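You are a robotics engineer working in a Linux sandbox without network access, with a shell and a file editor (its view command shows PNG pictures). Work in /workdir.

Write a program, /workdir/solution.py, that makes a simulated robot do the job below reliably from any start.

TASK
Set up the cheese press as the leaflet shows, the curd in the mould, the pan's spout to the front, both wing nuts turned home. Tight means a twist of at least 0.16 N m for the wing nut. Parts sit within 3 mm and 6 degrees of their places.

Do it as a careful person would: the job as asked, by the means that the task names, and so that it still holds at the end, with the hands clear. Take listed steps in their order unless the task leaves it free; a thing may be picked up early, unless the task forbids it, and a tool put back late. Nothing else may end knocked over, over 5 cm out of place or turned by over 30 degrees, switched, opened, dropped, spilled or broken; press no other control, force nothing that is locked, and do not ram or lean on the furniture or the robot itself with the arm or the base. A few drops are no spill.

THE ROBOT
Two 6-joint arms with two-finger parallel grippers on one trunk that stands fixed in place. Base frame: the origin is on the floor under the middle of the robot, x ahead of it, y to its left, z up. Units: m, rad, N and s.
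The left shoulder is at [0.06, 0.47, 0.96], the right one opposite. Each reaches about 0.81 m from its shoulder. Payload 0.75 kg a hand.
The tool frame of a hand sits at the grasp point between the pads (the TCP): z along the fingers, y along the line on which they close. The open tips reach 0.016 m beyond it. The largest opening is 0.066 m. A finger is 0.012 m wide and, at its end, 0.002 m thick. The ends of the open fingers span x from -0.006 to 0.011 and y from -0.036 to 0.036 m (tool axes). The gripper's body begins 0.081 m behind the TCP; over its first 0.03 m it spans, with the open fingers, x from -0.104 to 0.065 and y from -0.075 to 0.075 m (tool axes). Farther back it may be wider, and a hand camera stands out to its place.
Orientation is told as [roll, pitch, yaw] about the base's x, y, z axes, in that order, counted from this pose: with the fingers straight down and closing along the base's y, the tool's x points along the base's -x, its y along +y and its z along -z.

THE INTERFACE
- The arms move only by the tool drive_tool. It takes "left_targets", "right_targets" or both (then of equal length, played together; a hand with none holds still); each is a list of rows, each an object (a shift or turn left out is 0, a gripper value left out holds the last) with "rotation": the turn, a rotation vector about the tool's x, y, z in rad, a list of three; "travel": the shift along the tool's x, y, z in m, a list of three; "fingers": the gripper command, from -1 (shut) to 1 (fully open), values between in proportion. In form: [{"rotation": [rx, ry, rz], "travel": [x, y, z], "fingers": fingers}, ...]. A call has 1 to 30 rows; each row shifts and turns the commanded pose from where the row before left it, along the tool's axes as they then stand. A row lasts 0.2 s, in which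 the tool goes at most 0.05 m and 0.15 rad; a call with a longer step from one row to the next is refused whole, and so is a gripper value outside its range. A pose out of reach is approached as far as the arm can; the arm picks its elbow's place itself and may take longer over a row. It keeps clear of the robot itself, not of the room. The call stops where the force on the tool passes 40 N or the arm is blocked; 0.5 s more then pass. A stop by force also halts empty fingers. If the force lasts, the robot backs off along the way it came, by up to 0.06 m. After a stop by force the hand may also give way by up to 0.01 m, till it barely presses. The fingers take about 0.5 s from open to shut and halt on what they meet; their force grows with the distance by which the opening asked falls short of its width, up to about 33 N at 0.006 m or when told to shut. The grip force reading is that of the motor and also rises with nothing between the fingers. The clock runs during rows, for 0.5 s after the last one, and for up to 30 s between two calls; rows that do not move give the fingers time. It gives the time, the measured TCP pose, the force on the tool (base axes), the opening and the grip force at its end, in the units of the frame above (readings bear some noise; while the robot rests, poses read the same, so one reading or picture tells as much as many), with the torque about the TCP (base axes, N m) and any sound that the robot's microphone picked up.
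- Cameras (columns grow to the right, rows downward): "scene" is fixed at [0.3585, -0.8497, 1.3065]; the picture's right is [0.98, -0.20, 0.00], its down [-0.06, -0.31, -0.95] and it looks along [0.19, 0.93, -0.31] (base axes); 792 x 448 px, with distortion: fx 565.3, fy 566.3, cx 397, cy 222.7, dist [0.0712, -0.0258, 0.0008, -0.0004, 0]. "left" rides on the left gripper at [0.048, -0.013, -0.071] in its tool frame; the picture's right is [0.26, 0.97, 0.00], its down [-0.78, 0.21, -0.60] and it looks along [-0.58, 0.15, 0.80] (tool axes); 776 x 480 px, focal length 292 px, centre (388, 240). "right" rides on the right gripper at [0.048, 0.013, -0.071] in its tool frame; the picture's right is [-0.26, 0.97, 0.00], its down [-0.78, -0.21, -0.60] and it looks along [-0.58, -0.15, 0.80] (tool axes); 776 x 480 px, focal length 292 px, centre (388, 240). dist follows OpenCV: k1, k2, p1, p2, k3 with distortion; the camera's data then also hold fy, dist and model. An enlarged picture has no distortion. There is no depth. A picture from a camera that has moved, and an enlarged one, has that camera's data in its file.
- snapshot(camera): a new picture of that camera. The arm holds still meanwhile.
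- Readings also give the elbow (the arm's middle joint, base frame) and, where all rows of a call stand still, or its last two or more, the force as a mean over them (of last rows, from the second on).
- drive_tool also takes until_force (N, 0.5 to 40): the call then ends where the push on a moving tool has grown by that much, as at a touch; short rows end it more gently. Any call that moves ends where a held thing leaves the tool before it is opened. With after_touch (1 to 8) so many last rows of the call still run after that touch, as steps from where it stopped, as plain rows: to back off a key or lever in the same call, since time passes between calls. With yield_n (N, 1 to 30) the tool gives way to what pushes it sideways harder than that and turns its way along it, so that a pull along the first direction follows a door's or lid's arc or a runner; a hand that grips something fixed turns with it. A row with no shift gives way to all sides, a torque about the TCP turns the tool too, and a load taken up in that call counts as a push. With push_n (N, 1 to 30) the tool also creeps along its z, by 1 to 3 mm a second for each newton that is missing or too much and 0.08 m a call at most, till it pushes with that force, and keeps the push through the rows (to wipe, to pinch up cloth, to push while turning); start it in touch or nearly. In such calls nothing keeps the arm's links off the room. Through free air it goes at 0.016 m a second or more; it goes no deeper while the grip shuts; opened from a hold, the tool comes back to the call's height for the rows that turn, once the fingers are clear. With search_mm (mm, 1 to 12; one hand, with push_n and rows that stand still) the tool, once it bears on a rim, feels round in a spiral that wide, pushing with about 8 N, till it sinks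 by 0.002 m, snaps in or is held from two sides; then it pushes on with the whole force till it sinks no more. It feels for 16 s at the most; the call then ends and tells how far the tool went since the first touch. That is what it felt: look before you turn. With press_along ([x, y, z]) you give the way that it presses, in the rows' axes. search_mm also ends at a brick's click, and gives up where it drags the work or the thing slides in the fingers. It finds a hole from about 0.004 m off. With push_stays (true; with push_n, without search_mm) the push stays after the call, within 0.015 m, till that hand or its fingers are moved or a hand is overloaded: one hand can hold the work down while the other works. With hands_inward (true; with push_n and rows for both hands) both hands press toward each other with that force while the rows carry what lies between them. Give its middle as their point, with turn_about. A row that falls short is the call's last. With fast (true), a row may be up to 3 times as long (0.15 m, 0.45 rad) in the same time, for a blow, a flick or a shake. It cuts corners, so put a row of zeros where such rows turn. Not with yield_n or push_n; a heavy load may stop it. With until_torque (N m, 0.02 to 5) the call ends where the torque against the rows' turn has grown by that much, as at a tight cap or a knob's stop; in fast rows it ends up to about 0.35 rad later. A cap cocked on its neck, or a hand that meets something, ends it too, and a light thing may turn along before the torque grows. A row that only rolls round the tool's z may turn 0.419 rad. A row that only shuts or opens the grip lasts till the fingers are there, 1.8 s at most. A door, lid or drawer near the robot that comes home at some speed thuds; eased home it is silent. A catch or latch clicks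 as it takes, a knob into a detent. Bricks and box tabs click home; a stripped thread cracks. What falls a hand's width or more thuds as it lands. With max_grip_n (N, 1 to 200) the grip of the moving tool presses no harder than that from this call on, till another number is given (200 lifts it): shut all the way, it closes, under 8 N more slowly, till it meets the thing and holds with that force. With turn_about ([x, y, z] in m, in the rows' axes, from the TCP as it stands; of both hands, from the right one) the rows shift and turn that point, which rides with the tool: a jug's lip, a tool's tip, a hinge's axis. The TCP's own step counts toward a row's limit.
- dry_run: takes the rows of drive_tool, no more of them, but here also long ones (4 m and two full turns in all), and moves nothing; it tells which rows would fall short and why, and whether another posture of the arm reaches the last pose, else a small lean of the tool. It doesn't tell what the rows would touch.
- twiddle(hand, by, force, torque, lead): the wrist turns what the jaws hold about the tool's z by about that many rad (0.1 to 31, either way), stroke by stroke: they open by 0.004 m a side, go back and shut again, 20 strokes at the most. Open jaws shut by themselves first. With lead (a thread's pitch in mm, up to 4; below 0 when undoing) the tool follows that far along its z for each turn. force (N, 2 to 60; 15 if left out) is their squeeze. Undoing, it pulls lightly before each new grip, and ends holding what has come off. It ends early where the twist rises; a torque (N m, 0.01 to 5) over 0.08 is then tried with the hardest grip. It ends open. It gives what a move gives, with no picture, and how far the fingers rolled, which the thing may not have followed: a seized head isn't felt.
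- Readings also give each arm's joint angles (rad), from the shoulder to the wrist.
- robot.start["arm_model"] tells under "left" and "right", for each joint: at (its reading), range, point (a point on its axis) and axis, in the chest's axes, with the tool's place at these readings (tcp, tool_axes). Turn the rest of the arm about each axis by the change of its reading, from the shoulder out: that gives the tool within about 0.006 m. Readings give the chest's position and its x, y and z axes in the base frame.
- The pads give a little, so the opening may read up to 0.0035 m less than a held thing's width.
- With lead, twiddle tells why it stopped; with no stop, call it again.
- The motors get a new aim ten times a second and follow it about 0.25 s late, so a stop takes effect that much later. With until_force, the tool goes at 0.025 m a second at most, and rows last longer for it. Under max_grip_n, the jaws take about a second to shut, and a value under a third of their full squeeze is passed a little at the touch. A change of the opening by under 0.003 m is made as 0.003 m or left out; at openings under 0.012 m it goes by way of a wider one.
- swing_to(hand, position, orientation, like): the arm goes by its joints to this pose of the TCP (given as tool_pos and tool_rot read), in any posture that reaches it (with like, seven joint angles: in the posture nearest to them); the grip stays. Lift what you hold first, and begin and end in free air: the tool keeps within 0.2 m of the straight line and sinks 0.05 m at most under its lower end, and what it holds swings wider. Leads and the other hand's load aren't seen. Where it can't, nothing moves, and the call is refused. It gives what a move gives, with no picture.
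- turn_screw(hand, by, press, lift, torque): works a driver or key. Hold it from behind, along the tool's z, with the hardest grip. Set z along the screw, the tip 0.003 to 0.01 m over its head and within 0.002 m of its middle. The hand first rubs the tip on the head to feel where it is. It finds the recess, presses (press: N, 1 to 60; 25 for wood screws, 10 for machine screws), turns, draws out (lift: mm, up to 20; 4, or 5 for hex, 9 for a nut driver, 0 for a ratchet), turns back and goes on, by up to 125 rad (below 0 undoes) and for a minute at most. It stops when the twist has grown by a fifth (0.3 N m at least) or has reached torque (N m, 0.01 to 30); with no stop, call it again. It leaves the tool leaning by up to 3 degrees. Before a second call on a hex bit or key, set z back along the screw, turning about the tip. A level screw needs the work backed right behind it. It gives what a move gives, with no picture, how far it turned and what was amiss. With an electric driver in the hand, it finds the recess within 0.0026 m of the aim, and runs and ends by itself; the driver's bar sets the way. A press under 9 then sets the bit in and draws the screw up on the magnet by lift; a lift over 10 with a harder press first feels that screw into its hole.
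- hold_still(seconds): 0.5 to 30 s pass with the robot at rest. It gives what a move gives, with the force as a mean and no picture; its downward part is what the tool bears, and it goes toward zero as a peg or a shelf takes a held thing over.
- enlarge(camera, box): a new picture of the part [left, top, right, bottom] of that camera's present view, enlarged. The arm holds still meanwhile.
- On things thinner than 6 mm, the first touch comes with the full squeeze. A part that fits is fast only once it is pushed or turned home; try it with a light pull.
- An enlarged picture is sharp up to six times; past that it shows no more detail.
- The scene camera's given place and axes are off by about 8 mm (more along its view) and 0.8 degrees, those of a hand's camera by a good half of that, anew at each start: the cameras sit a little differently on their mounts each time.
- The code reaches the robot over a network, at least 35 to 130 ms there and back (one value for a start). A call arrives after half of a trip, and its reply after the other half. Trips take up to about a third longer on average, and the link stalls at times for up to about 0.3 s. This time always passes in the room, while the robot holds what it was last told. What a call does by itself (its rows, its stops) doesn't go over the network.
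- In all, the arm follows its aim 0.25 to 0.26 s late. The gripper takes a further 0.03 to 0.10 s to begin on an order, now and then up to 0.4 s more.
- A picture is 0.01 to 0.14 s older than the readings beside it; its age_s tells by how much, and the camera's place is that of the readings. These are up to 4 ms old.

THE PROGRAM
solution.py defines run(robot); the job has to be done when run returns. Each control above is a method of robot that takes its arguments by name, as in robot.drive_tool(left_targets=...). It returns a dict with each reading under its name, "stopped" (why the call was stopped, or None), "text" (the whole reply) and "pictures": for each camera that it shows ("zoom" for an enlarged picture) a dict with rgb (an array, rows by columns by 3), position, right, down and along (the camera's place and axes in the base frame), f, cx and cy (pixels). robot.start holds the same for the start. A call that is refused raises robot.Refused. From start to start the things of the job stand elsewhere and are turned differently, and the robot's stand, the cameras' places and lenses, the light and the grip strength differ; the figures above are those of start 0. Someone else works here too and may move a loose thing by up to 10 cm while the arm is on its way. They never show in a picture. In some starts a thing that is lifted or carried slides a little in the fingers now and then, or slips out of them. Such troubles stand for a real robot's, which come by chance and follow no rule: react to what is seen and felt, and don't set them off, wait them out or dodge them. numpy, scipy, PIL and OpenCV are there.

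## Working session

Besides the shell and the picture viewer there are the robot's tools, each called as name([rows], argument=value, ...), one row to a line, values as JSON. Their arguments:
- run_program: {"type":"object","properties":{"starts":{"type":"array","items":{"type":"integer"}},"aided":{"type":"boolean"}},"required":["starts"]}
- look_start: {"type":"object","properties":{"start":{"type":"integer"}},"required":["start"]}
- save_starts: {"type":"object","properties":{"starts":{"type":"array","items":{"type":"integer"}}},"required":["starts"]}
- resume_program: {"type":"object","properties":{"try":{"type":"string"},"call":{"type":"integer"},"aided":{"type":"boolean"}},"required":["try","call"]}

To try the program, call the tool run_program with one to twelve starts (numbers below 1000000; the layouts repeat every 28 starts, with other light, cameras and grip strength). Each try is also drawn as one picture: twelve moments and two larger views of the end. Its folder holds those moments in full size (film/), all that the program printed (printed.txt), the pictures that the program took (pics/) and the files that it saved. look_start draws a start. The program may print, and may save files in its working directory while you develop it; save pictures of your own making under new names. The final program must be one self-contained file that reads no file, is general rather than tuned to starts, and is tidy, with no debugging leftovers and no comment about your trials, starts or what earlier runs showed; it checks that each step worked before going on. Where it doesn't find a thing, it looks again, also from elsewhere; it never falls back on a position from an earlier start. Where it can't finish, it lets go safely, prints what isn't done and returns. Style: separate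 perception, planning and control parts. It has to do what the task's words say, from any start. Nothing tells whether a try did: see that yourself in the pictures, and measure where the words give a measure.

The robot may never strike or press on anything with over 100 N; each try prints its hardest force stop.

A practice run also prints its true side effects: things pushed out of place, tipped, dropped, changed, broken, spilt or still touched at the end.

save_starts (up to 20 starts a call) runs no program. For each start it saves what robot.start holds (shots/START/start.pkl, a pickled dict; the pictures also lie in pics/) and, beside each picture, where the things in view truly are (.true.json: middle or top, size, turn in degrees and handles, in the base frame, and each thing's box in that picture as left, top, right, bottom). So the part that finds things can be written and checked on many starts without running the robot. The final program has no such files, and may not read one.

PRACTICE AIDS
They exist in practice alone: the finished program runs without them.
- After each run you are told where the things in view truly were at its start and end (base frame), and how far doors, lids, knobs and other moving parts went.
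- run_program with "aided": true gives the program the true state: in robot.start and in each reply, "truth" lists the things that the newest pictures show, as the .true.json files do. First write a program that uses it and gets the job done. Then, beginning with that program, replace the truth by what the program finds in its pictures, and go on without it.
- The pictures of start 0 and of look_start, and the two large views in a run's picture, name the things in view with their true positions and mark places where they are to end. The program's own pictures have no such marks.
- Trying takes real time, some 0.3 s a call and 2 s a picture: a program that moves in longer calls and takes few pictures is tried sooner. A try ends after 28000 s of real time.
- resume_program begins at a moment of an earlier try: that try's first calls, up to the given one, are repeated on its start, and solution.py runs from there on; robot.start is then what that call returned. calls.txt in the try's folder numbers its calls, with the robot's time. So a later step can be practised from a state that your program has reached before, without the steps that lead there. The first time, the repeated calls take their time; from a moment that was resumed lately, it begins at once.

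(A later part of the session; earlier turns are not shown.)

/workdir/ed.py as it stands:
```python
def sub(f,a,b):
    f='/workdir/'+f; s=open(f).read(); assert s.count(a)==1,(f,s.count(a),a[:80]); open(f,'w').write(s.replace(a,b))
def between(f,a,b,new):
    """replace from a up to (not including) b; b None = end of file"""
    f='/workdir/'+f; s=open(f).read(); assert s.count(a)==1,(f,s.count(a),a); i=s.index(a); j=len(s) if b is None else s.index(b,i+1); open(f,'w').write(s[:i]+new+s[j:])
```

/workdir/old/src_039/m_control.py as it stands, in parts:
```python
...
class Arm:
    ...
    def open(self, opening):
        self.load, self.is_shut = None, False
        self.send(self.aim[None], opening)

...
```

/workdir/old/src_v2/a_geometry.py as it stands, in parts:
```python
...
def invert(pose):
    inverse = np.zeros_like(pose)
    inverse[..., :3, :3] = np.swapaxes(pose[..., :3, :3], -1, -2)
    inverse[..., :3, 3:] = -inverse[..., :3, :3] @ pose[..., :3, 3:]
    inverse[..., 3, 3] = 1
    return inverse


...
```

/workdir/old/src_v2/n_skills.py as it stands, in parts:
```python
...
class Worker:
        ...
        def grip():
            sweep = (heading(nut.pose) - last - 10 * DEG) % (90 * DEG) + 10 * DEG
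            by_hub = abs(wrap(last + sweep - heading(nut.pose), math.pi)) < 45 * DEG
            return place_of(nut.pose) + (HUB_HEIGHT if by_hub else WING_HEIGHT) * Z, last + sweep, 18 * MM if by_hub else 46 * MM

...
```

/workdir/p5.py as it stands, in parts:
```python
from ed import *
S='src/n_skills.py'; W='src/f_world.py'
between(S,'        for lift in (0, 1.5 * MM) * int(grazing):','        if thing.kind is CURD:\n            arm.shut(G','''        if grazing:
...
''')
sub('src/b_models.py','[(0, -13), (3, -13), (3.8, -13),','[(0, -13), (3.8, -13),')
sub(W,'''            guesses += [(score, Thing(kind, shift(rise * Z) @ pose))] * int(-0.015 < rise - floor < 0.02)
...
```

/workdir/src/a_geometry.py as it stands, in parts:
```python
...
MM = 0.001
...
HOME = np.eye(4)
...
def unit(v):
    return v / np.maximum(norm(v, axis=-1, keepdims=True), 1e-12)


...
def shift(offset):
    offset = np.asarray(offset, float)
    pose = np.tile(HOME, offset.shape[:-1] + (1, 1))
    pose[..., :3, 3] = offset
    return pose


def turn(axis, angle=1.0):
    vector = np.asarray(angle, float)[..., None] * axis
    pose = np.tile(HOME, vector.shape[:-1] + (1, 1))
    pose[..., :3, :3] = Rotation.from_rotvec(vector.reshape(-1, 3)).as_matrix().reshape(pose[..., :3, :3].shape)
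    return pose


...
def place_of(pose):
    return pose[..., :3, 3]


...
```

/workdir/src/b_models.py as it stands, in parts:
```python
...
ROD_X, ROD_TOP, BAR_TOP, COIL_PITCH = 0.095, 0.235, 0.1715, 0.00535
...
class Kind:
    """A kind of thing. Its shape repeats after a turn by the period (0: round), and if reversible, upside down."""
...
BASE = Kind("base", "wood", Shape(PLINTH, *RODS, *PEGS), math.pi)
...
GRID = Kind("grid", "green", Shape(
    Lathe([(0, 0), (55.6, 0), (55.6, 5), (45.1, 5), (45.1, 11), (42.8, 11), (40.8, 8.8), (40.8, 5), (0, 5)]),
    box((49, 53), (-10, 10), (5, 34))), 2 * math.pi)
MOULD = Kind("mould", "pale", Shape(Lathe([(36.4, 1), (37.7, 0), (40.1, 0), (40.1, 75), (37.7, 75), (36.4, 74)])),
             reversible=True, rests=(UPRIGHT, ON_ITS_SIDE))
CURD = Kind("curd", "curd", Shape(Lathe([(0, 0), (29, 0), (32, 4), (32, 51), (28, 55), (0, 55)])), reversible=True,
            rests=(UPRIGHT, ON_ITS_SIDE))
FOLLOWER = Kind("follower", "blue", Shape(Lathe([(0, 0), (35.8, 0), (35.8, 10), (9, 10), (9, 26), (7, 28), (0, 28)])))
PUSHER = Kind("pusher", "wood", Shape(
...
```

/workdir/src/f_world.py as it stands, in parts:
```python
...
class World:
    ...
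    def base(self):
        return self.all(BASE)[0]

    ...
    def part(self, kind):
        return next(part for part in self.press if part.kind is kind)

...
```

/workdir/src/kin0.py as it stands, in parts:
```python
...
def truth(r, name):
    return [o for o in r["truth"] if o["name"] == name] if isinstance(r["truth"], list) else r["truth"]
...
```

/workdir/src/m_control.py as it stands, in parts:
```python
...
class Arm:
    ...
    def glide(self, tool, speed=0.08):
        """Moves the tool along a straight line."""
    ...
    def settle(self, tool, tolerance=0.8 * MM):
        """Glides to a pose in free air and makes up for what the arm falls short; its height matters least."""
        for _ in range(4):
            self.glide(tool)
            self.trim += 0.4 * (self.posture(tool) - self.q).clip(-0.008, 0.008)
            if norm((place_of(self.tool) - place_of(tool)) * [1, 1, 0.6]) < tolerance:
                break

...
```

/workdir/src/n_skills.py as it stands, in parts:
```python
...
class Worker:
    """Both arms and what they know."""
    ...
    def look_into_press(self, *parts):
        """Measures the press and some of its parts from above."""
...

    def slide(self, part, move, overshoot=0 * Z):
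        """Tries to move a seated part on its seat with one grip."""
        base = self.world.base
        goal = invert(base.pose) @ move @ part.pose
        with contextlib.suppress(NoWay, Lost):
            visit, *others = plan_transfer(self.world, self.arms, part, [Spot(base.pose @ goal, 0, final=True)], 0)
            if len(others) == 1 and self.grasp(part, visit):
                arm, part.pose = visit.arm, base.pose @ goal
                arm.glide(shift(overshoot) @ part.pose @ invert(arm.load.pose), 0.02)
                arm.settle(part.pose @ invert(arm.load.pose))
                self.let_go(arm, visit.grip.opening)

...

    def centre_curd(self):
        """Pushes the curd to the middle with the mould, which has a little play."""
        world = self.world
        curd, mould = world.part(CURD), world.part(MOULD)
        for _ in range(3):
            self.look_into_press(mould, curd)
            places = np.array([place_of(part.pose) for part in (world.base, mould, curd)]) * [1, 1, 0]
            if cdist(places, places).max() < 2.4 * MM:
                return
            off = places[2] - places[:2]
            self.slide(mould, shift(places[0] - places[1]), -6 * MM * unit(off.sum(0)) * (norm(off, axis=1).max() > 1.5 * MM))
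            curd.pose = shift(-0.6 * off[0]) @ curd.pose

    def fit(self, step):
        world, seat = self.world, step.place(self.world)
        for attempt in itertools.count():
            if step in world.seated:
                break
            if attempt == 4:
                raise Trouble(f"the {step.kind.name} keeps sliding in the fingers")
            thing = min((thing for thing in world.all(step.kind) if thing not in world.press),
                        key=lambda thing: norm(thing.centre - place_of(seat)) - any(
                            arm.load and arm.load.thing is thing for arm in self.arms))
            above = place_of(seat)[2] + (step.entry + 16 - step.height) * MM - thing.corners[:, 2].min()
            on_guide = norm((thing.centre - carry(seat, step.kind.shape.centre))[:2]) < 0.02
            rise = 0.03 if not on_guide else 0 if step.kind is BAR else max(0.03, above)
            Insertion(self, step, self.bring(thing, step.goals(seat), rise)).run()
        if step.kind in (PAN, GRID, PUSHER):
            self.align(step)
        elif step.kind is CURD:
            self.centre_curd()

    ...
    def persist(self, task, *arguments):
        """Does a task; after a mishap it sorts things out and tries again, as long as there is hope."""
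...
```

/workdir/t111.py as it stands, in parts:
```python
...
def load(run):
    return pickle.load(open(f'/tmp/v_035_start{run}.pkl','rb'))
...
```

```bash
cd /workdir && cat src/o_insertion.py; grep -n "^def measure_thing" -A32 src/f_world.py; grep -n "^def measure_press" -A32 src/f_world.py; grep -n "^def measure_on_guide" -A32 src/f_world.py; grep -n "^def doubt" -A8 src/*.py
```

```text
class Insertion:
    """Lines a held part up with its guide, lowers it and lets it go. Heights count from the part's seat."""

    def __init__(self, worker, step, visit):
        self.worker, self.world, self.step, self.visit = worker, worker.world, step, visit
        self.arm, self.load, self.part = visit.arm, visit.arm.load, visit.arm.load.thing
        spot = invert(step.place(self.world)) @ visit.spot.pose
        self.release, self.entry = place_of(spot)[2], (step.entry - step.height) * MM
        self.above = self.entry + 16 * MM
        self.on_seat = shift(-self.release * Z) @ spot @ visit.grip.tool @ self.load.pose
        self.planned, self.sightings = self.load.pose, []

    def wanted(self, height):
        return self.step.place(self.world) @ shift(height * Z) @ self.on_seat

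    def tool_at(self, height):
        return self.wanted(height) @ invert(self.load.pose)

    def off_by(self, height):
        return self.part.corners - carry(self.wanted(height), self.part.kind.shape.corners)

    def has_slid(self):
        """Whether the part is held so differently that the hand's place has to be planned anew."""
        change = difference(invert(self.planned), invert(self.load.pose))
        return norm(change[:3]) > 5 * MM or norm(change[3:]) > 8 * DEG

    def look(self, points):
        """Measures the held part; returns a picture of some points, in which the part hides what lies behind it."""
        self.part.pose = self.arm.tool @ self.load.pose
        shot = self.arm.close_up(np.r_[self.part.corners, points])
        self.worker.check_load(self.arm, shot)
        return shot.behind(self.part.body)

    def approach(self):
        """Measures the press from two places, as one picture tells distances poorly, and takes the part over its guide."""
        world, worker, arm = self.world, self.worker, self.arm
        scene, pitches, self.sightings = self.step.landmarks(world), [0], []
        if self.step.on_rod:
            scene = np.r_[scene, *[part.corners[::1 + len(part.corners) // 6] for part in world.stack]]
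            pitches = np.array([-40, -20, 0, 20]) * DEG
        for posture in plan_sightings(worker.room(arm), arm, self.tool_at(self.above), scene, pitches):
            worker.travel(arm, posture)
            self.sightings.append(self.look(scene))
        if not measure_press(world, self.sightings, doubt(1.5, 0.7, 0, 0.8), 8):
            raise Lost(world.base)
        if not self.has_slid():
            worker.travel(arm, arm.posture(self.tool_at(self.above)))

    def sight_guide(self):
        """Measures the guide, above all its place across the view from where the hand now is."""
        world, step, marks = self.world, self.step, self.step.landmarks(self.world)
        shots = [shot for shot in [*self.sightings, self.look(marks)] if shot.shows(marks).mean() > 0.3]
        if shots and step.guide is not BASE:
            measure_thing(world, shots[-2:], world.part(step.guide), doubt(0.7, 0.5, 0, 0), 2)
        elif shots:
            measure_press(world, [*self.sightings, shots[-1]], doubt(1, 0.5, 0, 0.5), 3)
            if step.x:
                measure_rod_end(world, shots[-1], step.x * MM)

    def line_up(self, aside):
        for _ in range(3):
            self.arm.settle(shift(aside) @ self.tool_at(self.entry + (7 if self.part.kind is SPRING else 4) * MM))
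            self.sight_guide()
            if norm((self.off_by(self.entry) - aside).mean(0)[:2]) < 0.8 * MM:
                break

    def is_down(self, height):
        off, kind = self.off_by(height), self.part.kind
        return ((off[:, 2].max() if kind is BAR else off[:, 2].mean()) < 4.5 * MM
                and norm(off.mean(0)[:2]) < (9 if kind is SPRING else 7) * MM)

    def is_threaded(self):
        """Whether the bar has both rods in its holes. It is then never lifted, as it could jam and take the press along."""
        return self.part.kind is BAR and self.is_down(self.entry - 8 * MM)

    def sinks(self, height, speed, aside=0 * Z):
        if self.off_by(height)[:, 2].max() > MM:
            self.arm.glide(shift(aside) @ self.tool_at(height if height > MM else -0.5 * MM), speed)
            self.worker.check_load(self.arm)
        return self.is_down(height)

    def feels_way(self, height):
        self.arm.feel_down()
        self.worker.check_load(self.arm)
        return self.is_down(height)

    def slide_down(self):
        """Takes the threaded bar down in short steps, which keep it level."""
        for _ in range(5):
            height = max(self.off_by(0)[:, 2].mean() - 0.025, self.release)
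            if not self.sinks(height, 0.03) and self.off_by(height)[:, 2].mean() > 8 * MM:
                self.feels_way(height)
            if height == self.release:
                break

    def goes_in(self, aside):
        """Lowers the part onto its guide; if it bears on a rod's end, the hand feels round for the hole.

        A part that leaves the fingers on the way counts as let go.
        """
        depth = max(self.entry - (9 if self.part.kind is BAR else 11) * MM, self.release)
        try:
            if not self.is_threaded():
                self.line_up(aside)
                if not (self.sinks(depth, 0.02, aside) or self.step.on_rod and not self.has_slid() and self.feels_way(depth)):
                    return False
            if self.part.kind is not BAR:
                return self.sinks(self.release, 0.04)
            self.slide_down()
            return True
        except Trouble:
            self.part.pose = self.arm.tool @ self.load.pose
            return self.is_threaded() or not self.arm.grips(self.load.width)

    def draw_out(self):
        if self.part.kind is BAR:
            with contextlib.suppress(Trouble):
                self.arm.glide(self.tool_at(self.off_by(0)[:, 2].max()), 0.02)
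                self.part.pose = self.arm.tool @ self.load.pose
        self.arm.glide(shift(max(0, self.above - self.off_by(0)[:, 2].min()) * Z) @ self.arm.tool, 0.04)

    def lower(self):
        """Tries the guide's middle twice, then places round it; false if the part has slid in the fingers.

        Feeling round on a rod in vain may drag the press along, so it is then measured anew.
        """
        if self.is_threaded():
            return self.goes_in(0 * Z)
        for attempt, bearing in enumerate(CHANCE.uniform(0, 2 * math.pi) + 2 * math.pi / 3 * np.arange(5)):
            if attempt == 0 or self.step.on_rod:
                self.approach()
            if self.has_slid():
                return False
            if self.goes_in((3.5 if self.step.on_rod else 1.5) * MM * turn(Z, bearing)[:3, 0] * (attempt > 1)):
                return True
            self.draw_out()
            if self.has_slid():
                return False
            if attempt == 1 and self.part.kind is SPRING:
                break
        self.world.missed_grips.append(self.tool_at(self.release))
        self.worker.set_aside(self.part)
        raise Trouble(f"the {self.part.kind.name} does not go in")

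    def sits_right(self, seat):
        """The bar rocks on the pusher, so the height of what it carries is left open."""
        off, kind = difference(seat, self.part.pose), self.part.kind
        return (norm(off[:2]) < (8 if kind is CURD else 4.5) * MM and norm(off[3:5]) < (8 if self.step.on_rod else 5) * DEG
                and abs(off[2]) < (13 if kind in (SPRING, WASHER) else 4.5) * MM)

    def check_seat(self):
        """Looks at the part that was let go, and in case of doubt also from elsewhere."""
        part, seat = self.part, self.wanted(0)
        scene = np.r_[part.corners, part.corners + min(self.entry, 0.025) * Z]
        for sides in ((), (-0.6, 0.6)):
            shots = [self.worker.look_at(scene, np.array([-0.5, side, 1]), 0.16) for side in sides]
            part.pose = seat
            seen = measure_on_guide(self.world, shots or [self.arm.close_up(scene, 1.3)], part, self.entry)
            if seen and self.sits_right(seat):
                part.pose = seat @ nudge(difference(seat, part.pose) * [1, 1, 0, 0, 0, 1])
                if self.visit.spot.final:
                    self.world.seated[self.step] = part
                return
        raise Trouble(f"the {part.kind.name} does not sit right") if seen else Lost(part)

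    def run(self):
        """Seats the part, unless it has slid in the fingers."""
        if self.lower():
            self.part.pose = self.wanted(0)
            self.worker.let_go(self.arm, self.visit.grip.opening)
            self.check_seat()
219:def measure_thing(world, shots, thing, spread, reach, enough=SEEN):
220-    """Corrects the pose of a thing from pictures; false if they do not show it there.
221-
222-    The pan's heading hangs on its shiny spout alone, so it is left to best_heading. A spring's outline does not
223-    tell its tilt, nor in one picture its distance, and a washer that is seen edge on tells its tilt poorly.
224-    """
225-    sight = unit(thing.centre - shots[-1].eye)
226-    middle = shift(carry(thing.pose, thing.kind.shape.centre * Z)) @ turn(Z, math.atan2(sight[1], sight[0]))
227-    spread = spread * {PAN: [1, 1, 1, 1, 1, 0], WASHER: [1, 1, 0.5, 0.15, 0.15, 0],
228-                       SPRING: [1, 1, 1.5, 0, 0, 1] if len(shots) > 1 else [sight[2] ** 4, 1, 0.3, 0, 0, 1]}.get(thing.kind, 1)
229-    pose, support = seek_pose(shots, *thing.body, spread, narrowing(reach), middle, world.hiding(shots, [thing]))
230-    if support > enough:
231-        thing.pose = pose
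232-    return support > enough
233-
234-
235-def measure_on_guide(world, shots, thing, way):
236-    """Finds a thing that was let go over its seat: there, or hung up on its way down; false if it is not seen."""
237-    others, fits = world.hiding(shots, [thing]), []
238-    for lift in [*np.arange(0, way + 6 * MM, 6 * MM), *[-5 * MM] * (thing.kind in (SPRING, WASHER))]:
239-        pose = shift(lift * Z) @ thing.pose
240-        spread = doubt(2, 1.5, 5 if lift else 2, 3 * (thing.kind is not PAN))
241-        pose, support = fit_pose(shots, thing.kind.shape, pose, spread, narrowing(5), shift(place_of(pose)), others)
242-        fits.append((pose, support - 0.06 * (lift != 0)))
243-        if support > SURE:
244-            break
245-    pose, support = max(fits, key=lambda fit: fit[1])
246-    if support > FAINT:
247-        thing.pose = pose
248-    return support > FAINT
249-
250-
251-def fit_press(world, shots, pose, spread, reach):
257:def measure_press(world, shots, spread, reach):
258-    """Corrects the pose of the press, then that of the base under its loose stack; false if it is not seen there."""
259-    base = world.base
260-    pose, support = fit_press(world, shots, base.pose, spread, reach)
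261-    if support <= SEEN:
262-        return False
263-    world.move_press(pose)
264-    pose, support = fit_pose(shots, *base.body, doubt(1.5, 0.3, 0, 1), narrowing(6), others=world.hiding(shots, [base]))
265-    if support > FAINT:
266-        world.move_press(pose, world.stack)
267-    return True
268-
269-
270-def search_press(world, survey):
271-    """Finds the press after it was moved; false if it is not seen."""
272-    last, guesses = world.base.pose, sorted(survey.guesses(BASE), key=lambda guess: -guess[0])
273-    poses = [pose @ turn(Z, math.pi * (pose[:3, 0] @ last[:3, 0] < 0)) for _, pose in guesses
274-             if norm(place_of(pose) - place_of(last)) < 0.2]
275-    pose, support = max((fit_press(world, best_views(survey.shots, place_of(pose), 4), pose, doubt(6, 1, 0, 8), 14)
276-                         for pose in [last, *poses[:5]]), key=lambda fit: fit[1])
277-    if support > SEEN:
278-        world.move_press(pose)
279-    return support > SEEN
280-
281-
282-def measure_rod_end(world, shot, x):
283-    """Moves the press across a view, so that the end of a rod is where that one picture shows it."""
284-    end = world.base.pose @ shift([x, 0, ROD_TOP])
285-    sight = place_of(end) - shot.eye
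286-    pose, support = fit_pose([shot], ROD_END, end, np.array([0, 1.5 * MM, 0, 0, 0, 0]), narrowing(4),
287-                             shift(place_of(end)) @ turn(Z, math.atan2(sight[1], sight[0])))
288-    if support > FAINT:
289-        world.move_press(shift(place_of(pose) - place_of(end)) @ world.base.pose)
235:def measure_on_guide(world, shots, thing, way):
236-    """Finds a thing that was let go over its seat: there, or hung up on its way down; false if it is not seen."""
237-    others, fits = world.hiding(shots, [thing]), []
238-    for lift in [*np.arange(0, way + 6 * MM, 6 * MM), *[-5 * MM] * (thing.kind in (SPRING, WASHER))]:
239-        pose = shift(lift * Z) @ thing.pose
240-        spread = doubt(2, 1.5, 5 if lift else 2, 3 * (thing.kind is not PAN))
241-        pose, support = fit_pose(shots, thing.kind.shape, pose, spread, narrowing(5), shift(place_of(pose)), others)
242-        fits.append((pose, support - 0.06 * (lift != 0)))
243-        if support > SURE:
244-            break
245-    pose, support = max(fits, key=lambda fit: fit[1])
246-    if support > FAINT:
247-        thing.pose = pose
248-    return support > FAINT
249-
250-
251-def fit_press(world, shots, pose, spread, reach):
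252-    """Fits the base with the parts that are stacked on it."""
253-    whole = Shape(*[Placed(part.kind.shape, invert(world.base.pose) @ part.pose) for part in world.stack])
254-    return seek_pose(shots, whole, pose, spread, narrowing(reach), None, world.hiding(shots, world.stack))
255-
256-
257-def measure_press(world, shots, spread, reach):
258-    """Corrects the pose of the press, then that of the base under its loose stack; false if it is not seen there."""
259-    base = world.base
260-    pose, support = fit_press(world, shots, base.pose, spread, reach)
261-    if support <= SEEN:
262-        return False
263-    world.move_press(pose)
264-    pose, support = fit_pose(shots, *base.body, doubt(1.5, 0.3, 0, 1), narrowing(6), others=world.hiding(shots, [base]))
265-    if support > FAINT:
266-        world.move_press(pose, world.stack)
267-    return True
src/f_world.py:209:def doubt(across, upward, tilt, spin):
src/f_world.py-210-    """How far a pose may be off, from millimetres and degrees."""
src/f_world.py-211-    return np.array([across * MM, across * MM, upward * MM, tilt * DEG, tilt * DEG, spin * DEG])
src/f_world.py-212-
src/f_world.py-213-
src/f_world.py-214-def narrowing(reach):
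src/f_world.py-215-    """Search widths that halve down to a millimetre."""
src/f_world.py-216-    return [*reach * MM / 2.0 ** np.arange(math.ceil(math.log2(reach))), MM]
src/f_world.py-217-
```

```bash
cd /workdir && cat exp/harness.txt; cat exp/h1.py; cat src/tap.txt; grep -n "checkpoint" runs/038_start99/log.txt runs/038_start85/log.txt runs/037_start38/log.txt | cut -c1-140 | grep -i "step[34]"
```

```text
# ---- dev harness ----
import base64 as _b64, zlib as _zl, sys as _sys, os as _os
KINDS = {k.name: k for k in (BASE, PAN, GRID, MOULD, CURD, FOLLOWER, PUSHER, BAR, SPRING, WASHER, NUT, BOARD)}
TRUE_NAME = {'base': 'press base', 'pan': 'drip pan', 'grid': 'draining grid', 'mould': 'cheese mould', 'curd': 'wrapped curd', 'follower': 'follower disc', 'pusher': 'pusher block', 'bar': 'pressure bar', 'spring': 'press spring', 'washer': 'spring washer', 'nut': 'wing nut'}
class D: robot = None; first = 0; n = 0; depth = 0; t0 = _tm.time(); worker = None; draw = True
def L(*a):
    with open('log.txt', 'a') as f: print('#%d t%.0f r%.0f' % (D.first + len(D.robot.log), D.robot.last.get('time_s', 0), _tm.time() - D.t0), ' ' * D.depth, *a, file=f)
def pack(w):
    W = w.world
    return dict(cal=[(a.flaws, a.mount, a.told_mount) for a in w.arms], h=W.height, things=[(t.kind.name, t.pose) for t in W.things], fx=W.fixtures[0][1], front=W.front, side=W.side,
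                bd=np.packbits(W.backdrop < 0), seated=[(STEPS.index(s), W.things.index(t)) for s, t in W.seated.items()])
def unpack(w, d):
    for a, c in zip(w.arms, d['cal']):
        if len(c) == 3: a.flaws, a.mount, a.told_mount = c
        else: a.flaws, a.mount = np.c_[np.zeros((6, 3)), JOINT_AXES * c[0][:, None]], c[1]
    W = w.world = World(d['h']); W.things = [Thing(KINDS[n], T) for n, T in d['things']]; W.fixtures = [(RESTS, d['fx']), (STAKES, d['fx'])]; W.front, W.side = d['front'], d['side']
    W.chart = Chart(*WORKPLACE, Survey.CELL); sh = W.chart.spots.shape[:2]; f = np.unpackbits(d['bd'])[:sh[0] * sh[1]].reshape(sh)
    W.backdrop = (distance_transform_edt(1 - f) - distance_transform_edt(f)) * W.chart.cell
    W.seated = {STEPS[i]: W.things[j] for i, j in d['seated']}
def checkpoint(tag):
    w = D.worker
    if w.world is None or w.world.backdrop is None or any(a.load for a in w.arms): return
    n = D.first + max([0] + [e['n'] for e in D.robot.log if e['name'] in ('drive_tool', 'swing_to')])
    _pk.dump(pack(w), open('state_%d.pkl' % n, 'wb')); L('checkpoint', n, tag)
def _name(shape): return next((k.name for k in KINDS.values() if k.shape is shape), 'press' if isinstance(shape, Shape) else 'fingers')
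_fit0, _seek0 = fit_pose, seek_pose
def fit_pose(*a, **k): return _logged(_fit0, *a, **k)
def seek_pose(*a, **k): return _logged(_seek0, *a, **k)
def _logged(_fit, views, shape, pose, spread, reaches, pivot=None, others=()):
    new, support = _fit(views, shape, pose, spread, reaches, pivot, others)
    caller = _sys._getframe(2).f_code.co_name
    if caller == 'seek_pose': return new, support
    if caller not in ('measure_afresh', 'calibrate_camera'):
        D.n += 1; c = place_of(pivot) if pivot is not None and caller != 'measure_load' else carry(pose, shape.centre)
        L('fit%d' % D.n, caller[8:], _name(shape), 'v%d sup %.2f' % (len(views), support), 'd', (carry(new @ invert(pose), c) - c) * 1e3, (pose[:3, :3] @ difference(pose, new)[3:] / DEG).round(1))
        if D.draw:
            v = views[-1]; im = v.rgb[..., ::-1].copy()
            for u in v.project(visible_edges(v, shape, new, others, None)[0])[0]: cv2.circle(im, (int(u[0] * 16), int(u[1] * 16)), 16, (255, 0, 255), -1, cv2.LINE_AA, 4)
            cv2.putText(im, '%d %s %s %.2f' % (D.n, caller[8:], _name(shape), support), (5, 30), 0, 1, (0, 255, 255), 2)
            cv2.imwrite('fit%03d.jpg' % D.n, im, [cv2.IMWRITE_JPEG_QUALITY, 70])
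    return new, support
def _say(x):
    if isinstance(x, Thing): return '%s%s t%d' % (x.kind.name, (x.centre * 1e3).round(), slant(x.pose) / DEG)
    if isinstance(x, Step): return 'step%d:%s' % (STEPS.index(x), x.kind.name)
    if isinstance(x, Arm): return x.side
    if isinstance(x, Insertion): return '%s %s off %s' % (x.arm.side, x.part.kind.name, (x.off_by(0).mean(0) * 1e3).round(1))
    if isinstance(x, Pull): return '<%s rod %d %s>' % (x.arm.side, x.rod * 1e3, (x.travel[:2] * 1e3).round())
    if isinstance(x, Kind): return x.name
    if isinstance(x, Visit):
        T = x.spot.pose @ x.grip.tool
        return '<%s lean %d az %d at %s c%.1f%s>' % (x.arm.side, math.copysign(180 - slant(T) / DEG, -T[2, 0]), heading(T, 1) / DEG - 90, (place_of(x.spot.pose) * 1e3).round(), x.cost, ' FINAL' if x.spot.final else ' AIR' if x.spot.giver else '')
    if isinstance(x, (list, tuple)) and len(x) < 7: return '[' + ' '.join(map(_say, x)) + ']'
    if isinstance(x, np.ndarray): return '%s y%.0f' % ((place_of(x) * 1e3).round(), heading(x) / DEG) if x.shape == (4, 4) else str(x) if x.size < 7 else ''
    return '%.3g' % x if isinstance(x, (float, int)) else ''
def _traced(f, mark=False):
    def g(*a, **k):
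        if mark: checkpoint(f.__name__ + ' ' + ' '.join(map(_say, a)))
        planning = f.__name__.startswith('plan') or f.__name__ == 'lettering'
        if not planning: L(f.__name__, *map(_say, a))
        D.depth += 1; t = _tm.time()
        try: r = f(*a, **k)
        except Trouble as e: L('!!', f.__name__, type(e).__name__, e); raise
        except Exception: L('!! CRASH', _tb.format_exc()); raise
        finally: D.depth -= 1
        if planning: L(f.__name__, '->', _say(r), '%.0fs' % (_tm.time() - t))
        return r
    return g
for _n in TRACE_METHODS:
    if hasattr(Worker, _n): setattr(Worker, _n, _traced(getattr(Worker, _n), _n in MARKS))
for _n in 'run check_seat'.split(): setattr(Insertion, _n, _traced(getattr(Insertion, _n)))
for _n in 'plan_transfer plan_workplace plan_pull plan_strokes lettering'.split(): globals()[_n] = _traced(globals()[_n])
for _n in 'run_down tighten reach'.split(): setattr(Turning, _n, _traced(getattr(Turning, _n)))
_stroke, _tswing = Turning.stroke, Turning.swing
def _tsw(s, *a, **k):
    try: _tswing(s, *a, **k)
    finally:
        if 'until_torque' in k: D.note = 'w%.1f Mz %.2f %s %s' % (s.strokes.arm.opening * 1e3, D.robot.last[s.strokes.arm.side + '_moment'][2], (D.robot.last.get('stopped') or '')[10:62].replace(' hand): the', ''), D.robot.last.get('sound') or '')
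def _st(s, *a):
    kind = 'WING' if s.by_wings() else 'hub'; r = _stroke(s, *a)
    t = min(truth(NUT), key=lambda t: norm(np.array(t['centre']) - s.nut.centre), default=None); b = truth(BASE)
    L('STROKE', kind, a[-1], '%.0f/%.0f h%.1f y%.0f' % (r[0] / DEG, r[1] / DEG, s.height * 1e3, heading(s.nut.pose) / DEG), t and b and 'TRUE z%.0f y%.0f b%.0f' % ((t['foot_top_z'][0] - b[0]['foot_top_z'][0]) * 1e3, t['yaw'], b[0]['yaw']), D.note)
    return r
Turning.stroke, Turning.swing = _st, _tsw
_settle = Arm.settle
def _s(a, tool, *r):
    n = len(D.robot.log); _settle(a, tool, *r); L('settle', len(D.robot.log) - n, (place_of(a.tool) - place_of(tool)) * 1e3)
Arm.settle = _s
def tpart(thing):
    t = min(truth(thing.kind), key=lambda t: norm(np.array(t['centre']) - thing.centre), default=None); b = truth(BASE)
    if b: D.base = b[0]
    b = getattr(D, 'base', None)
    if not t or not b: return ''
    d = (np.array(t['centre']) - b['centre']) * [1, 1, 0]; x = turn(Z, b['yaw'] * DEG)[:3, 0]
    if thing.kind in (SPRING, WASHER, NUT): d -= x * ROD_X * np.sign(d @ x)
    return 'TRUE (%.0f %.0f) z%.0f t%s y%.0f' % (d[0] * 1e3, d[1] * 1e3, (t['foot_top_z'][0] - b['foot_top_z'][0]) * 1e3, t.get('tilt'), wrap(t['yaw'] - b['yaw'], 180))
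_line = Insertion.line_up
def _l(s, aside): _line(s, aside); L('HOVER', (s.off_by(0).mean(0)[:2] * 1e3).round(1), tpart(s.part))
Insertion.line_up = _l
_feel = Arm.feel_down
def _f(a):
    t, p = D.robot.last['time_s'], place_of(a.tool); _feel(a); L('FEEL %.0fs' % (D.robot.last['time_s'] - t), ((place_of(a.tool) - p) * 1e3).round(1))
Arm.feel_down = _f
_shut = Arm.shut
def _h(a, *r, **k): _shut(a, *r, **k); L('shut -> %.1f' % (a.opening * 1e3), 'F', D.robot.last[a.side + '_force'])
Arm.shut = _h
_winit = Worker.__init__
def _wi(w, robot): _winit(w, robot); D.worker = w
Worker.__init__ = _wi
def truth(kind): return [t for t in getattr(D.robot, 'truth_now', []) if t['name'] == TRUE_NAME[kind.name]]
_final_run = globals().get('run')
def run(robot):
    D.robot = robot = Tap(robot)
    try:
        states = _pk.loads(_zl.decompress(_b64.b64decode(STATES)))
        if 'resume' in states:
            e = robot.start; _, D.first, st = min(states['resume'], key=lambda s: norm(s[0] - np.r_[e['left_tool_pos'], e['right_tool_pos'], e['time_s'] / 1000]))
            w = Worker(robot); unpack(w, st)
            for a in w.arms: a.swing(a.q)
            main(w)
        elif states:
            s = min(states, key=lambda k: norm(np.array(k) - robot.start['pictures']['scene']['position']))
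            w = Worker(robot); unpack(w, states[s])
            for a in w.arms:
                a.swing(np.r_[a.q[0], a.q[1] - 0.3, a.q[2:4], 1.9, a.q[5]]); a.go([PARKED * a.mirror])
            main(w)
        else: _final_run(robot)
    except Exception:
        print(''.join(_tb.format_exc().splitlines(True)[-8:])); L(_tb.format_exc())
    import resource; L('end', resource.getrusage(0).ru_maxrss // 1024, 'MB'); robot.save()
def main(w):
    w.persist(w.fit, STEPS[6]); w.withdraw()


# ---- development only ----
import pickle as _pk, time as _tm, traceback as _tb
class Tap:
    def __init__(s, robot):
        s._r = robot; s.start = robot.start; s.Refused = robot.Refused; s.log = []; s.last = robot.start; s.truth = {}; s._see(robot.start)
    def _see(s, r):
        if r.get("truth"): s.truth_now = r["truth"]
    def __getattr__(s, name):
        f = getattr(s._r, name)
        def g(**kw):
            t = _tm.time(); r = f(**kw); s._see(r)
            e = {k: v for k, v in r.items() if k != "pictures"}
            e["pictures"] = {c: {k: v for k, v in p.items() if k != "rgb"} for c, p in r.get("pictures", {}).items()}
            e.update(n=len(s.log) + 1, name=name, kw=kw, real=_tm.time() - t, wall=t); s.log.append(e)
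            if "time_s" in r: s.last = r
            return r
        return g
    def save(s): _pk.dump(s.log, open("log.pkl", "wb"))
np.set_printoptions(precision=2, suppress=True, linewidth=200)
runs/038_start99/log.txt:481:#243 t410 r855  checkpoint 242 fit  step3:curd
runs/038_start99/log.txt:579:#328 t572 r1089  checkpoint 328 fit  step4:follower
runs/038_start85/log.txt:455:#239 t411 r858  checkpoint 238 fit  step3:curd
runs/038_start85/log.txt:522:#320 t526 r1017  checkpoint 320 fit  step4:follower
runs/037_start38/log.txt:379:#156 t264 r635  checkpoint 155 fit  step3:curd
runs/037_start38/log.txt:432:#232 t376 r834  checkpoint 232 fit  step4:follower
```

```bash
cd /workdir && cp -r src old/src_040 && cat > /tmp/e.py <<'E'
from ed import sub
f='src/n_skills.py'
sub(f,'''    def slide(self, part, move, overshoot=0 * Z):
        """Tries to move a seated part on its seat with one grip."""
''','''    def slide(self, part, move, detour=()):
        """Tries to move a seated part on its seat with one grip, after a detour by some offsets from where it stands."""
''')
sub(f,'''                arm, part.pose = visit.arm, base.pose @ goal
                arm.glide(shift(overshoot) @ part.pose @ invert(arm.load.pose), 0.02)
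''','''                arm, part.pose, start = visit.arm, base.pose @ goal, visit.arm.tool
                for offset in detour:
                    arm.settle(shift(offset) @ start)
                arm.glide(part.pose @ invert(arm.load.pose), 0.02)
''')
s=open(f).read()
a=s.index('    def centre_curd(self):'); b=s.index('    def fit(self, step):')
s=s[:a]+'''    def centre_curd(self):
        """Pushes the curd to the middle with the wall of the mould, which is lifted out of the grid's ring for that."""
        world, lift = self.world, 8 * MM * Z
        curd, mould = world.part(CURD), world.part(MOULD)
        for attempt in itertools.count():
            self.look_into_press(mould, curd)
            middle, ring, lump = places = np.array([place_of(part.pose) for part in (world.base, mould, curd)]) * [1, 1, 0]
            off = cdist(places, places).max()
            if off < min(1.8 + 0.3 * attempt, 3) * MM:
                return
            if attempt == 6:
                print(f"Not done: the curd or the mould stays {off / MM:.1f} mm off the middle.")
                return
            push, detour = CURD_PLAY * unit(ring - lump), []
            if norm(ring - lump) > 1.5 * MM:
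                detour, curd.pose = [lift, lift + push, lift + 0.2 * push, 0.2 * push], shift(0.7 * (ring - lump)) @ curd.pose
            self.slide(mould, shift(middle - ring), detour)

'''+s[b:]
open(f,'w').write(s)
sub('src/b_models.py','FOLLOWER = Kind(','CURD_PLAY = MOULD.shape.high[0] * 0 + 4.4 * MM\nFOLLOWER = Kind(') if False else None
E
PYTHONPATH=. python3 /tmp/e.py; grep -n "^ROD_X\|^BAR_TOP\|ROD_TOP =\|ROD_X," src/b_models.py; grep -n "def unit" -A4 src/a_geometry.py; sed -n 100,115p src/b_models.py
```

```text
55:ROD_X, ROD_TOP, BAR_TOP, COIL_PITCH = 0.095, 0.235, 0.1715, 0.00535
44:def unit(v):
45-    return v / np.maximum(norm(v, axis=-1, keepdims=True), 1e-12)
46-
47-
48-def wrap(angle, period=2 * math.pi):
NUT = Kind("nut", "brass", Shape(Lathe([(4.3, 0), (10, 0), (10, 14), (4.3, 14), (3.7, 13.4), (3.7, 0.6)]),
                                 *[Hull([(side * x, y, z) for x, z in WING for y in (-2, 2)]) for side in (-1, 1)]),
           math.pi, rests=(UPRIGHT, ON_ITS_SIDE))
BOARD = Kind("board", "board", Shape(slab(270, 320, 0, 10, 15)), math.pi)


def squeezed_curd(jaws, opening):
    """The curd's shape between jaws that close along a direction."""
    points = CURD.shape.skin(8 * MM)
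    return Shape(Hull((points - np.outer(points @ jaws, jaws) * (1 - opening / 2 / CURD.shape.high[0])) / MM))
```

```bash
cd /workdir && cat > /tmp/e.py <<'E'
from ed import sub
sub('src/b_models.py','ROD_X, ROD_TOP, BAR_TOP, COIL_PITCH = 0.095, 0.235, 0.1715, 0.00535','ROD_X, ROD_TOP, BAR_TOP, COIL_PITCH, CURD_PLAY = 0.095, 0.235, 0.1715, 0.00535, 0.0044')
E
PYTHONPATH=. python3 /tmp/e.py; cat > exp/i1.py <<'E'

_look = Worker.look_into_press
def _lk(w, *parts):
    r = _look(w, *parts); b = place_of(w.world.base.pose)
    B = np.array(truth(BASE)[0]['centre']) if truth(BASE) else None
    L('LOOK', *['%s %s' % (p.kind.name, ((place_of(p.pose) - b)[:2] * 1e3).round(1)) for p in parts], '| TRUE',
      *['%s %s t%s' % (k.name, ((np.array(truth(k)[0]['centre']) - B) * 1e3).round()[:3 if k is MOULD else 2], truth(k)[0]['tilt']) for k in (GRID, MOULD, CURD) if B is not None and truth(k)])
    return r
Worker.look_into_press = _lk
def main(w):
    D.draw = False
    w.persist(w.centre_curd); L('DONE')
    mould, curd = w.world.part(MOULD), w.world.part(CURD)
    for a in (2.6, 0.5, 4.4):
        push, lift = 8.5 * MM * turn(Z, a)[:3, 0], 8 * MM * Z
        L('UPSET', push * 1e3)
        w.slide(mould, HOME, [lift, lift + push, lift + 0.12 * push, 0.12 * push]); curd.pose = shift(0.3 * push) @ curd.pose
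        w.persist(w.centre_curd); L('DONE')
E
python3 mk.py exp/i1.py 038_start99:328 038_start85:320 037_start38:232
```

```text
3149 lines
```

resume_program(try="038_start99", call=328, aided=true)

```text
start 99: the program ran to its end; ended at 983 s after 320 calls; force stops 0; side effects: none; picture: runs/041_start99/film.png
truly, at the start (base frame, m): press base middle [0.533, 0.084, 1.032], turned 17.0 degrees; drip pan middle [0.554, 0.467, 0.934], turned -92.0 degrees; draining grid middle [0.618, 0.313, 0.942], turned -174.0 degrees; cheese mould middle [0.426, 0.285, 0.962], turned -92.0 degrees; wrapped curd middle [0.419, 0.4, 0.952], turned -92.0 degrees; follower disc middle [0.391, 0.572, 0.935], turned 41.0 degrees; pusher block middle [0.501, -0.225, 0.957], turned 7.0 degrees; pressure bar middle [0.598, -0.401, 0.935], turned 73.0 degrees; press spring middle [0.366, -0.125, 0.935], turned 105.0 degrees; spring washer middle [0.51, -0.315, 0.935], turned -90.0 degrees; press spring middle [0.354, -0.328, 0.924], turned 101.0 degrees; spring washer middle [0.51, -0.38, 0.935], turned -90.0 degrees; wing nut middle [0.444, -0.193, 0.934], turned -55.0 degrees; wing nut middle [0.454, -0.355, 0.934], turned 74.0 degrees; press parts board middle [0.51, -0.295, 0.928], turned -90.0 degrees; dairy board middle [0.504, 0.383, 0.92], turned -92.0 degrees
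truly, at the end (base frame, m): press base middle [0.451, 0.018, 1.032], turned -71.0 degrees; drip pan middle [0.438, 0.015, 0.952], turned -73.0 degrees; draining grid middle [0.451, 0.02, 0.964], turned -73.0 degrees; cheese mould middle [0.451, 0.019, 0.989], turned -111.0 degrees; wrapped curd middle [0.451, 0.019, 0.979], turned 29.0 degrees; follower disc middle [0.391, 0.572, 0.935], turned 41.0 degrees; pusher block middle [0.501, -0.225, 0.957], turned 7.0 degrees; pressure bar middle [0.598, -0.401, 0.935], turned 73.0 degrees; press spring middle [0.366, -0.125, 0.935], turned 105.0 degrees; spring washer middle [0.51, -0.315, 0.935], turned -90.0 degrees; press spring middle [0.354, -0.328, 0.924], turned 101.0 degrees; spring washer middle [0.51, -0.38, 0.935], turned -90.0 degrees; wing nut middle [0.444, -0.193, 0.934], turned -55.0 degrees; wing nut middle [0.454, -0.355, 0.934], turned 74.0 degrees; press parts board middle [0.51, -0.295, 0.928], turned -90.0 degrees; dairy board middle [0.504, 0.383, 0.92], turned -92.0 degrees
truly, parts that move: baking cabinet right drawer slides from 0 (shut) to 424 (open) mm: 0 at the start, 0 to 0 on the way, 0 at the end; baking cabinet left drawer slides from 0 (shut) to 424 (open) mm: 0 at the start, 0 to 0 on the way, 0 at the end; jar cabinet right drawer slides from 0 (shut) to 424 (open) mm: 0 at the start, 0 to 0 on the way, 0 at the end
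```

```bash
cd /workdir; r=$(ls -d runs/04*_start99 | tail -1); echo $r; grep -E "LOOK|DONE|UPSET|!!|settle|end" $r/log.txt | cut -c1-200
```

```text
runs/041_start99
#333 t579 r667   LOOK mould [1.4 1.9] curd [ 2.8 -0.6] | TRUE grid [1. 2.] t0 mould [  2.   2. -43.] t0 curd [3. 0.] t0
#340 t591 r679    settle 2 [ 0.28 -0.41 -1.  ]
#343 t594 r682    settle 2 [-0.1   0.12  0.83]
#347 t598 r689    settle 4 [ 0.9  -0.05  5.01]
#351 t602 r694    settle 4 [-0.06 -0.08  0.49]
#355 t606 r700    settle 4 [ 1.65 -1.88  1.5 ]
#357 t608 r705    settle 1 [-0.1   0.28 -0.41]
#362 t617 r719   LOOK mould [0.1 1.7] curd [0.9 3.8] | TRUE grid [1. 2.] t0 mould [  0.   2. -43.] t0 curd [1. 4.] t0
#369 t629 r730    settle 2 [0.12 0.03 0.48]
#374 t634 r735    settle 4 [ 0.21 -0.13  0.1 ]
#378 t638 r741    settle 4 [-0.31 -1.16 -2.23]
#382 t642 r746    settle 4 [0.24 0.47 0.48]
#386 t646 r753    settle 4 [ 0.73 -0.51  1.37]
#391 t650 r761    settle 4 [ 0.62 -0.19  1.14]
#397 t659 r772   LOOK mould [1.  0.5] curd [0.7 1.6] | TRUE grid [1. 1.] t0 mould [  1.   1. -43.] t0 curd [1. 2.] t0
#397 t659 r772  DONE
#397 t659 r772  UPSET [-7.28  4.38  0.  ]
#405 t672 r784   settle 3 [0.47 0.01 0.43]
#408 t675 r788   settle 2 [0.21 0.19 0.53]
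#412 t679 r795   settle 4 [0.97 0.12 0.78]
#414 t681 r798   settle 2 [0.09 0.64 0.11]
#415 t682 r800   settle 1 [-0.44 -0.3   0.08]
#420 t687 r808   settle 4 [-0.42  0.04 -0.  ]
#425 t695 r819   LOOK mould [0.7 1.7] curd [-2.2  4.2] | TRUE grid [1. 2.] t0 mould [  1.   2. -43.] t0 curd [-1.  5.] t0
#431 t706 r832    settle 1 [ 0.33  0.37 -0.98]
#434 t709 r836    settle 2 [-0.4  -0.11  0.86]
#438 t713 r843    settle 4 [ 0.19  1.07 -0.74]
#442 t717 r850    settle 4 [ 0.54 -0.82  1.  ]
#446 t721 r858    settle 4 [ 1.14 -0.6   1.42]
#451 t726 r867    settle 4 [ 0.89 -1.68  0.32]
#457 t734 r879   LOOK mould [-0.5  1.4] curd [0.  3.3] | TRUE grid [1. 2.] t0 mould [  0.   2. -43.] t0 curd [1. 4.] t0
#463 t745 r889    settle 1 [ 0.25 -0.55 -1.52]
#468 t750 r896    settle 4 [-1.21 -0.23 -2.32]
#472 t754 r903    settle 4 [ 0.44  0.26 -2.67]
#474 t756 r906    settle 2 [ 0.14  0.05 -0.59]
#478 t760 r912    settle 4 [ 0.74 -0.85  0.19]
#481 t763 r917    settle 2 [ 0.71 -0.22  0.25]
#486 t772 r928   LOOK mould [0.3 1.2] curd [-0.3  1.7] | TRUE grid [1. 2.] t0 mould [  1.   2. -43.] t0 curd [0. 2.] t0
#486 t772 r928  DONE
#486 t772 r928  UPSET [7.46 4.08 0.  ]
#493 t784 r941   settle 2 [ 0.09 -0.88 -0.04]
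#496 t787 r945   settle 2 [-0.1  -0.09 -0.09]
#499 t790 r951   settle 3 [-0.17  0.45 -0.84]
#500 t791 r953   settle 1 [-0.28 -0.31 -0.06]
#501 t792 r955   settle 1 [0.42 0.32 0.1 ]
#503 t794 r959   settle 1 [ 0.54 -0.34  0.66]
#509 t802 r972   LOOK mould [0.  1.7] curd [3.3 3.7] | TRUE grid [1. 2.] t0 mould [  0.   2. -43.] t0 curd [4. 4.] t0
#517 t816 r988    settle 3 [ 0.55 -0.66 -0.01]
#519 t818 r992    settle 1 [-0.41  0.12 -0.84]
#522 t821 r998    settle 3 [ 0.31 -0.22 -0.5 ]
#526 t825 r1006    settle 4 [-0.45  1.06  0.23]
#529 t828 r1011    settle 3 [ 0.34  0.36 -0.04]
#531 t830 r1015    settle 1 [ 0.08  0.77 -0.13]
#536 t839 r1030   LOOK mould [0.1 1.7] curd [0.5 1.8] | TRUE grid [0. 2.] t0 mould [  0.   2. -43.] t0 curd [1. 2.] t0
#536 t839 r1030  DONE
#536 t839 r1030  UPSET [-2.61 -8.09  0.  ]
#545 t854 r1046   settle 4 [-0.09 -0.31 -0.42]
#550 t858 r1053   settle 4 [-0.1  -0.4  -0.17]
#553 t862 r1057   settle 3 [-0.34  0.1  -0.8 ]
#557 t865 r1062   settle 4 [0.11 0.27 0.81]
#559 t867 r1065   settle 2 [ 0.01 -0.27 -0.31]
#561 t869 r1068   settle 1 [ 0.44 -0.51 -0.4 ]
#567 t878 r1080   LOOK mould [0.1 1.8] curd [-0.6 -0.6] | TRUE grid [0. 2.] t0 mould [  0.   2. -43.] t0 curd [-1.  0.] t0
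#574 t890 r1093    settle 2 [-0.62  0.68 -0.6 ]
#579 t895 r1099    settle 4 [-0.21  0.62 -1.56]
#583 t899 r1106    settle 4 [ 0.42  0.11 -1.2 ]
#587 t903 r1111    settle 4 [0.19 1.34 0.42]
#591 t907 r1119    settle 4 [ 2.27 -1.74  0.67]
#595 t910 r1126    settle 3 [ 0.73 -0.18  0.31]
#601 t920 r1138   LOOK mould [0.6 1.9] curd [0.8 3.4] | TRUE grid [1. 2.] t0 mould [  1.   2. -43.] t0 curd [1. 4.] t0
#607 t931 r1150    settle 1 [ 0.64  0.14 -1.43]
#611 t935 r1155    settle 3 [ 0.6  -0.49  0.21]
#613 t937 r1157    settle 2 [-0.44  0.32 -0.08]
#616 t940 r1161    settle 3 [-0.49 -0.23  0.84]
#617 t941 r1163    settle 1 [-0.2  -0.32  0.09]
#619 t943 r1165    settle 1 [ 0.35  0.17 -0.04]
#624 t951 r1176   LOOK mould [0.  1.4] curd [0.9 3.1] | TRUE grid [1. 2.] t0 mould [  0.   2. -43.] t0 curd [1. 3.] t0
#632 t964 r1189    settle 3 [0.37 0.38 0.41]
#635 t967 r1194    settle 2 [-0.61  0.02  0.53]
#637 t969 r1197    settle 2 [-0.1   0.05 -0.71]
#639 t971 r1200    settle 2 [ 0.41 -0.46 -0.71]
#640 t972 r1201    settle 1 [0.51 0.03 0.07]
#642 t974 r1206    settle 1 [-0.22 -0.48 -0.08]
#648 t983 r1217   LOOK mould [-0.2  0.8] curd [0.2 1.4] | TRUE grid [0. 2.] t0 mould [  0.   1. -43.] t0 curd [0. 1.] t0
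#648 t983 r1217  DONE
#648 t983 r1217  end 177 MB
```

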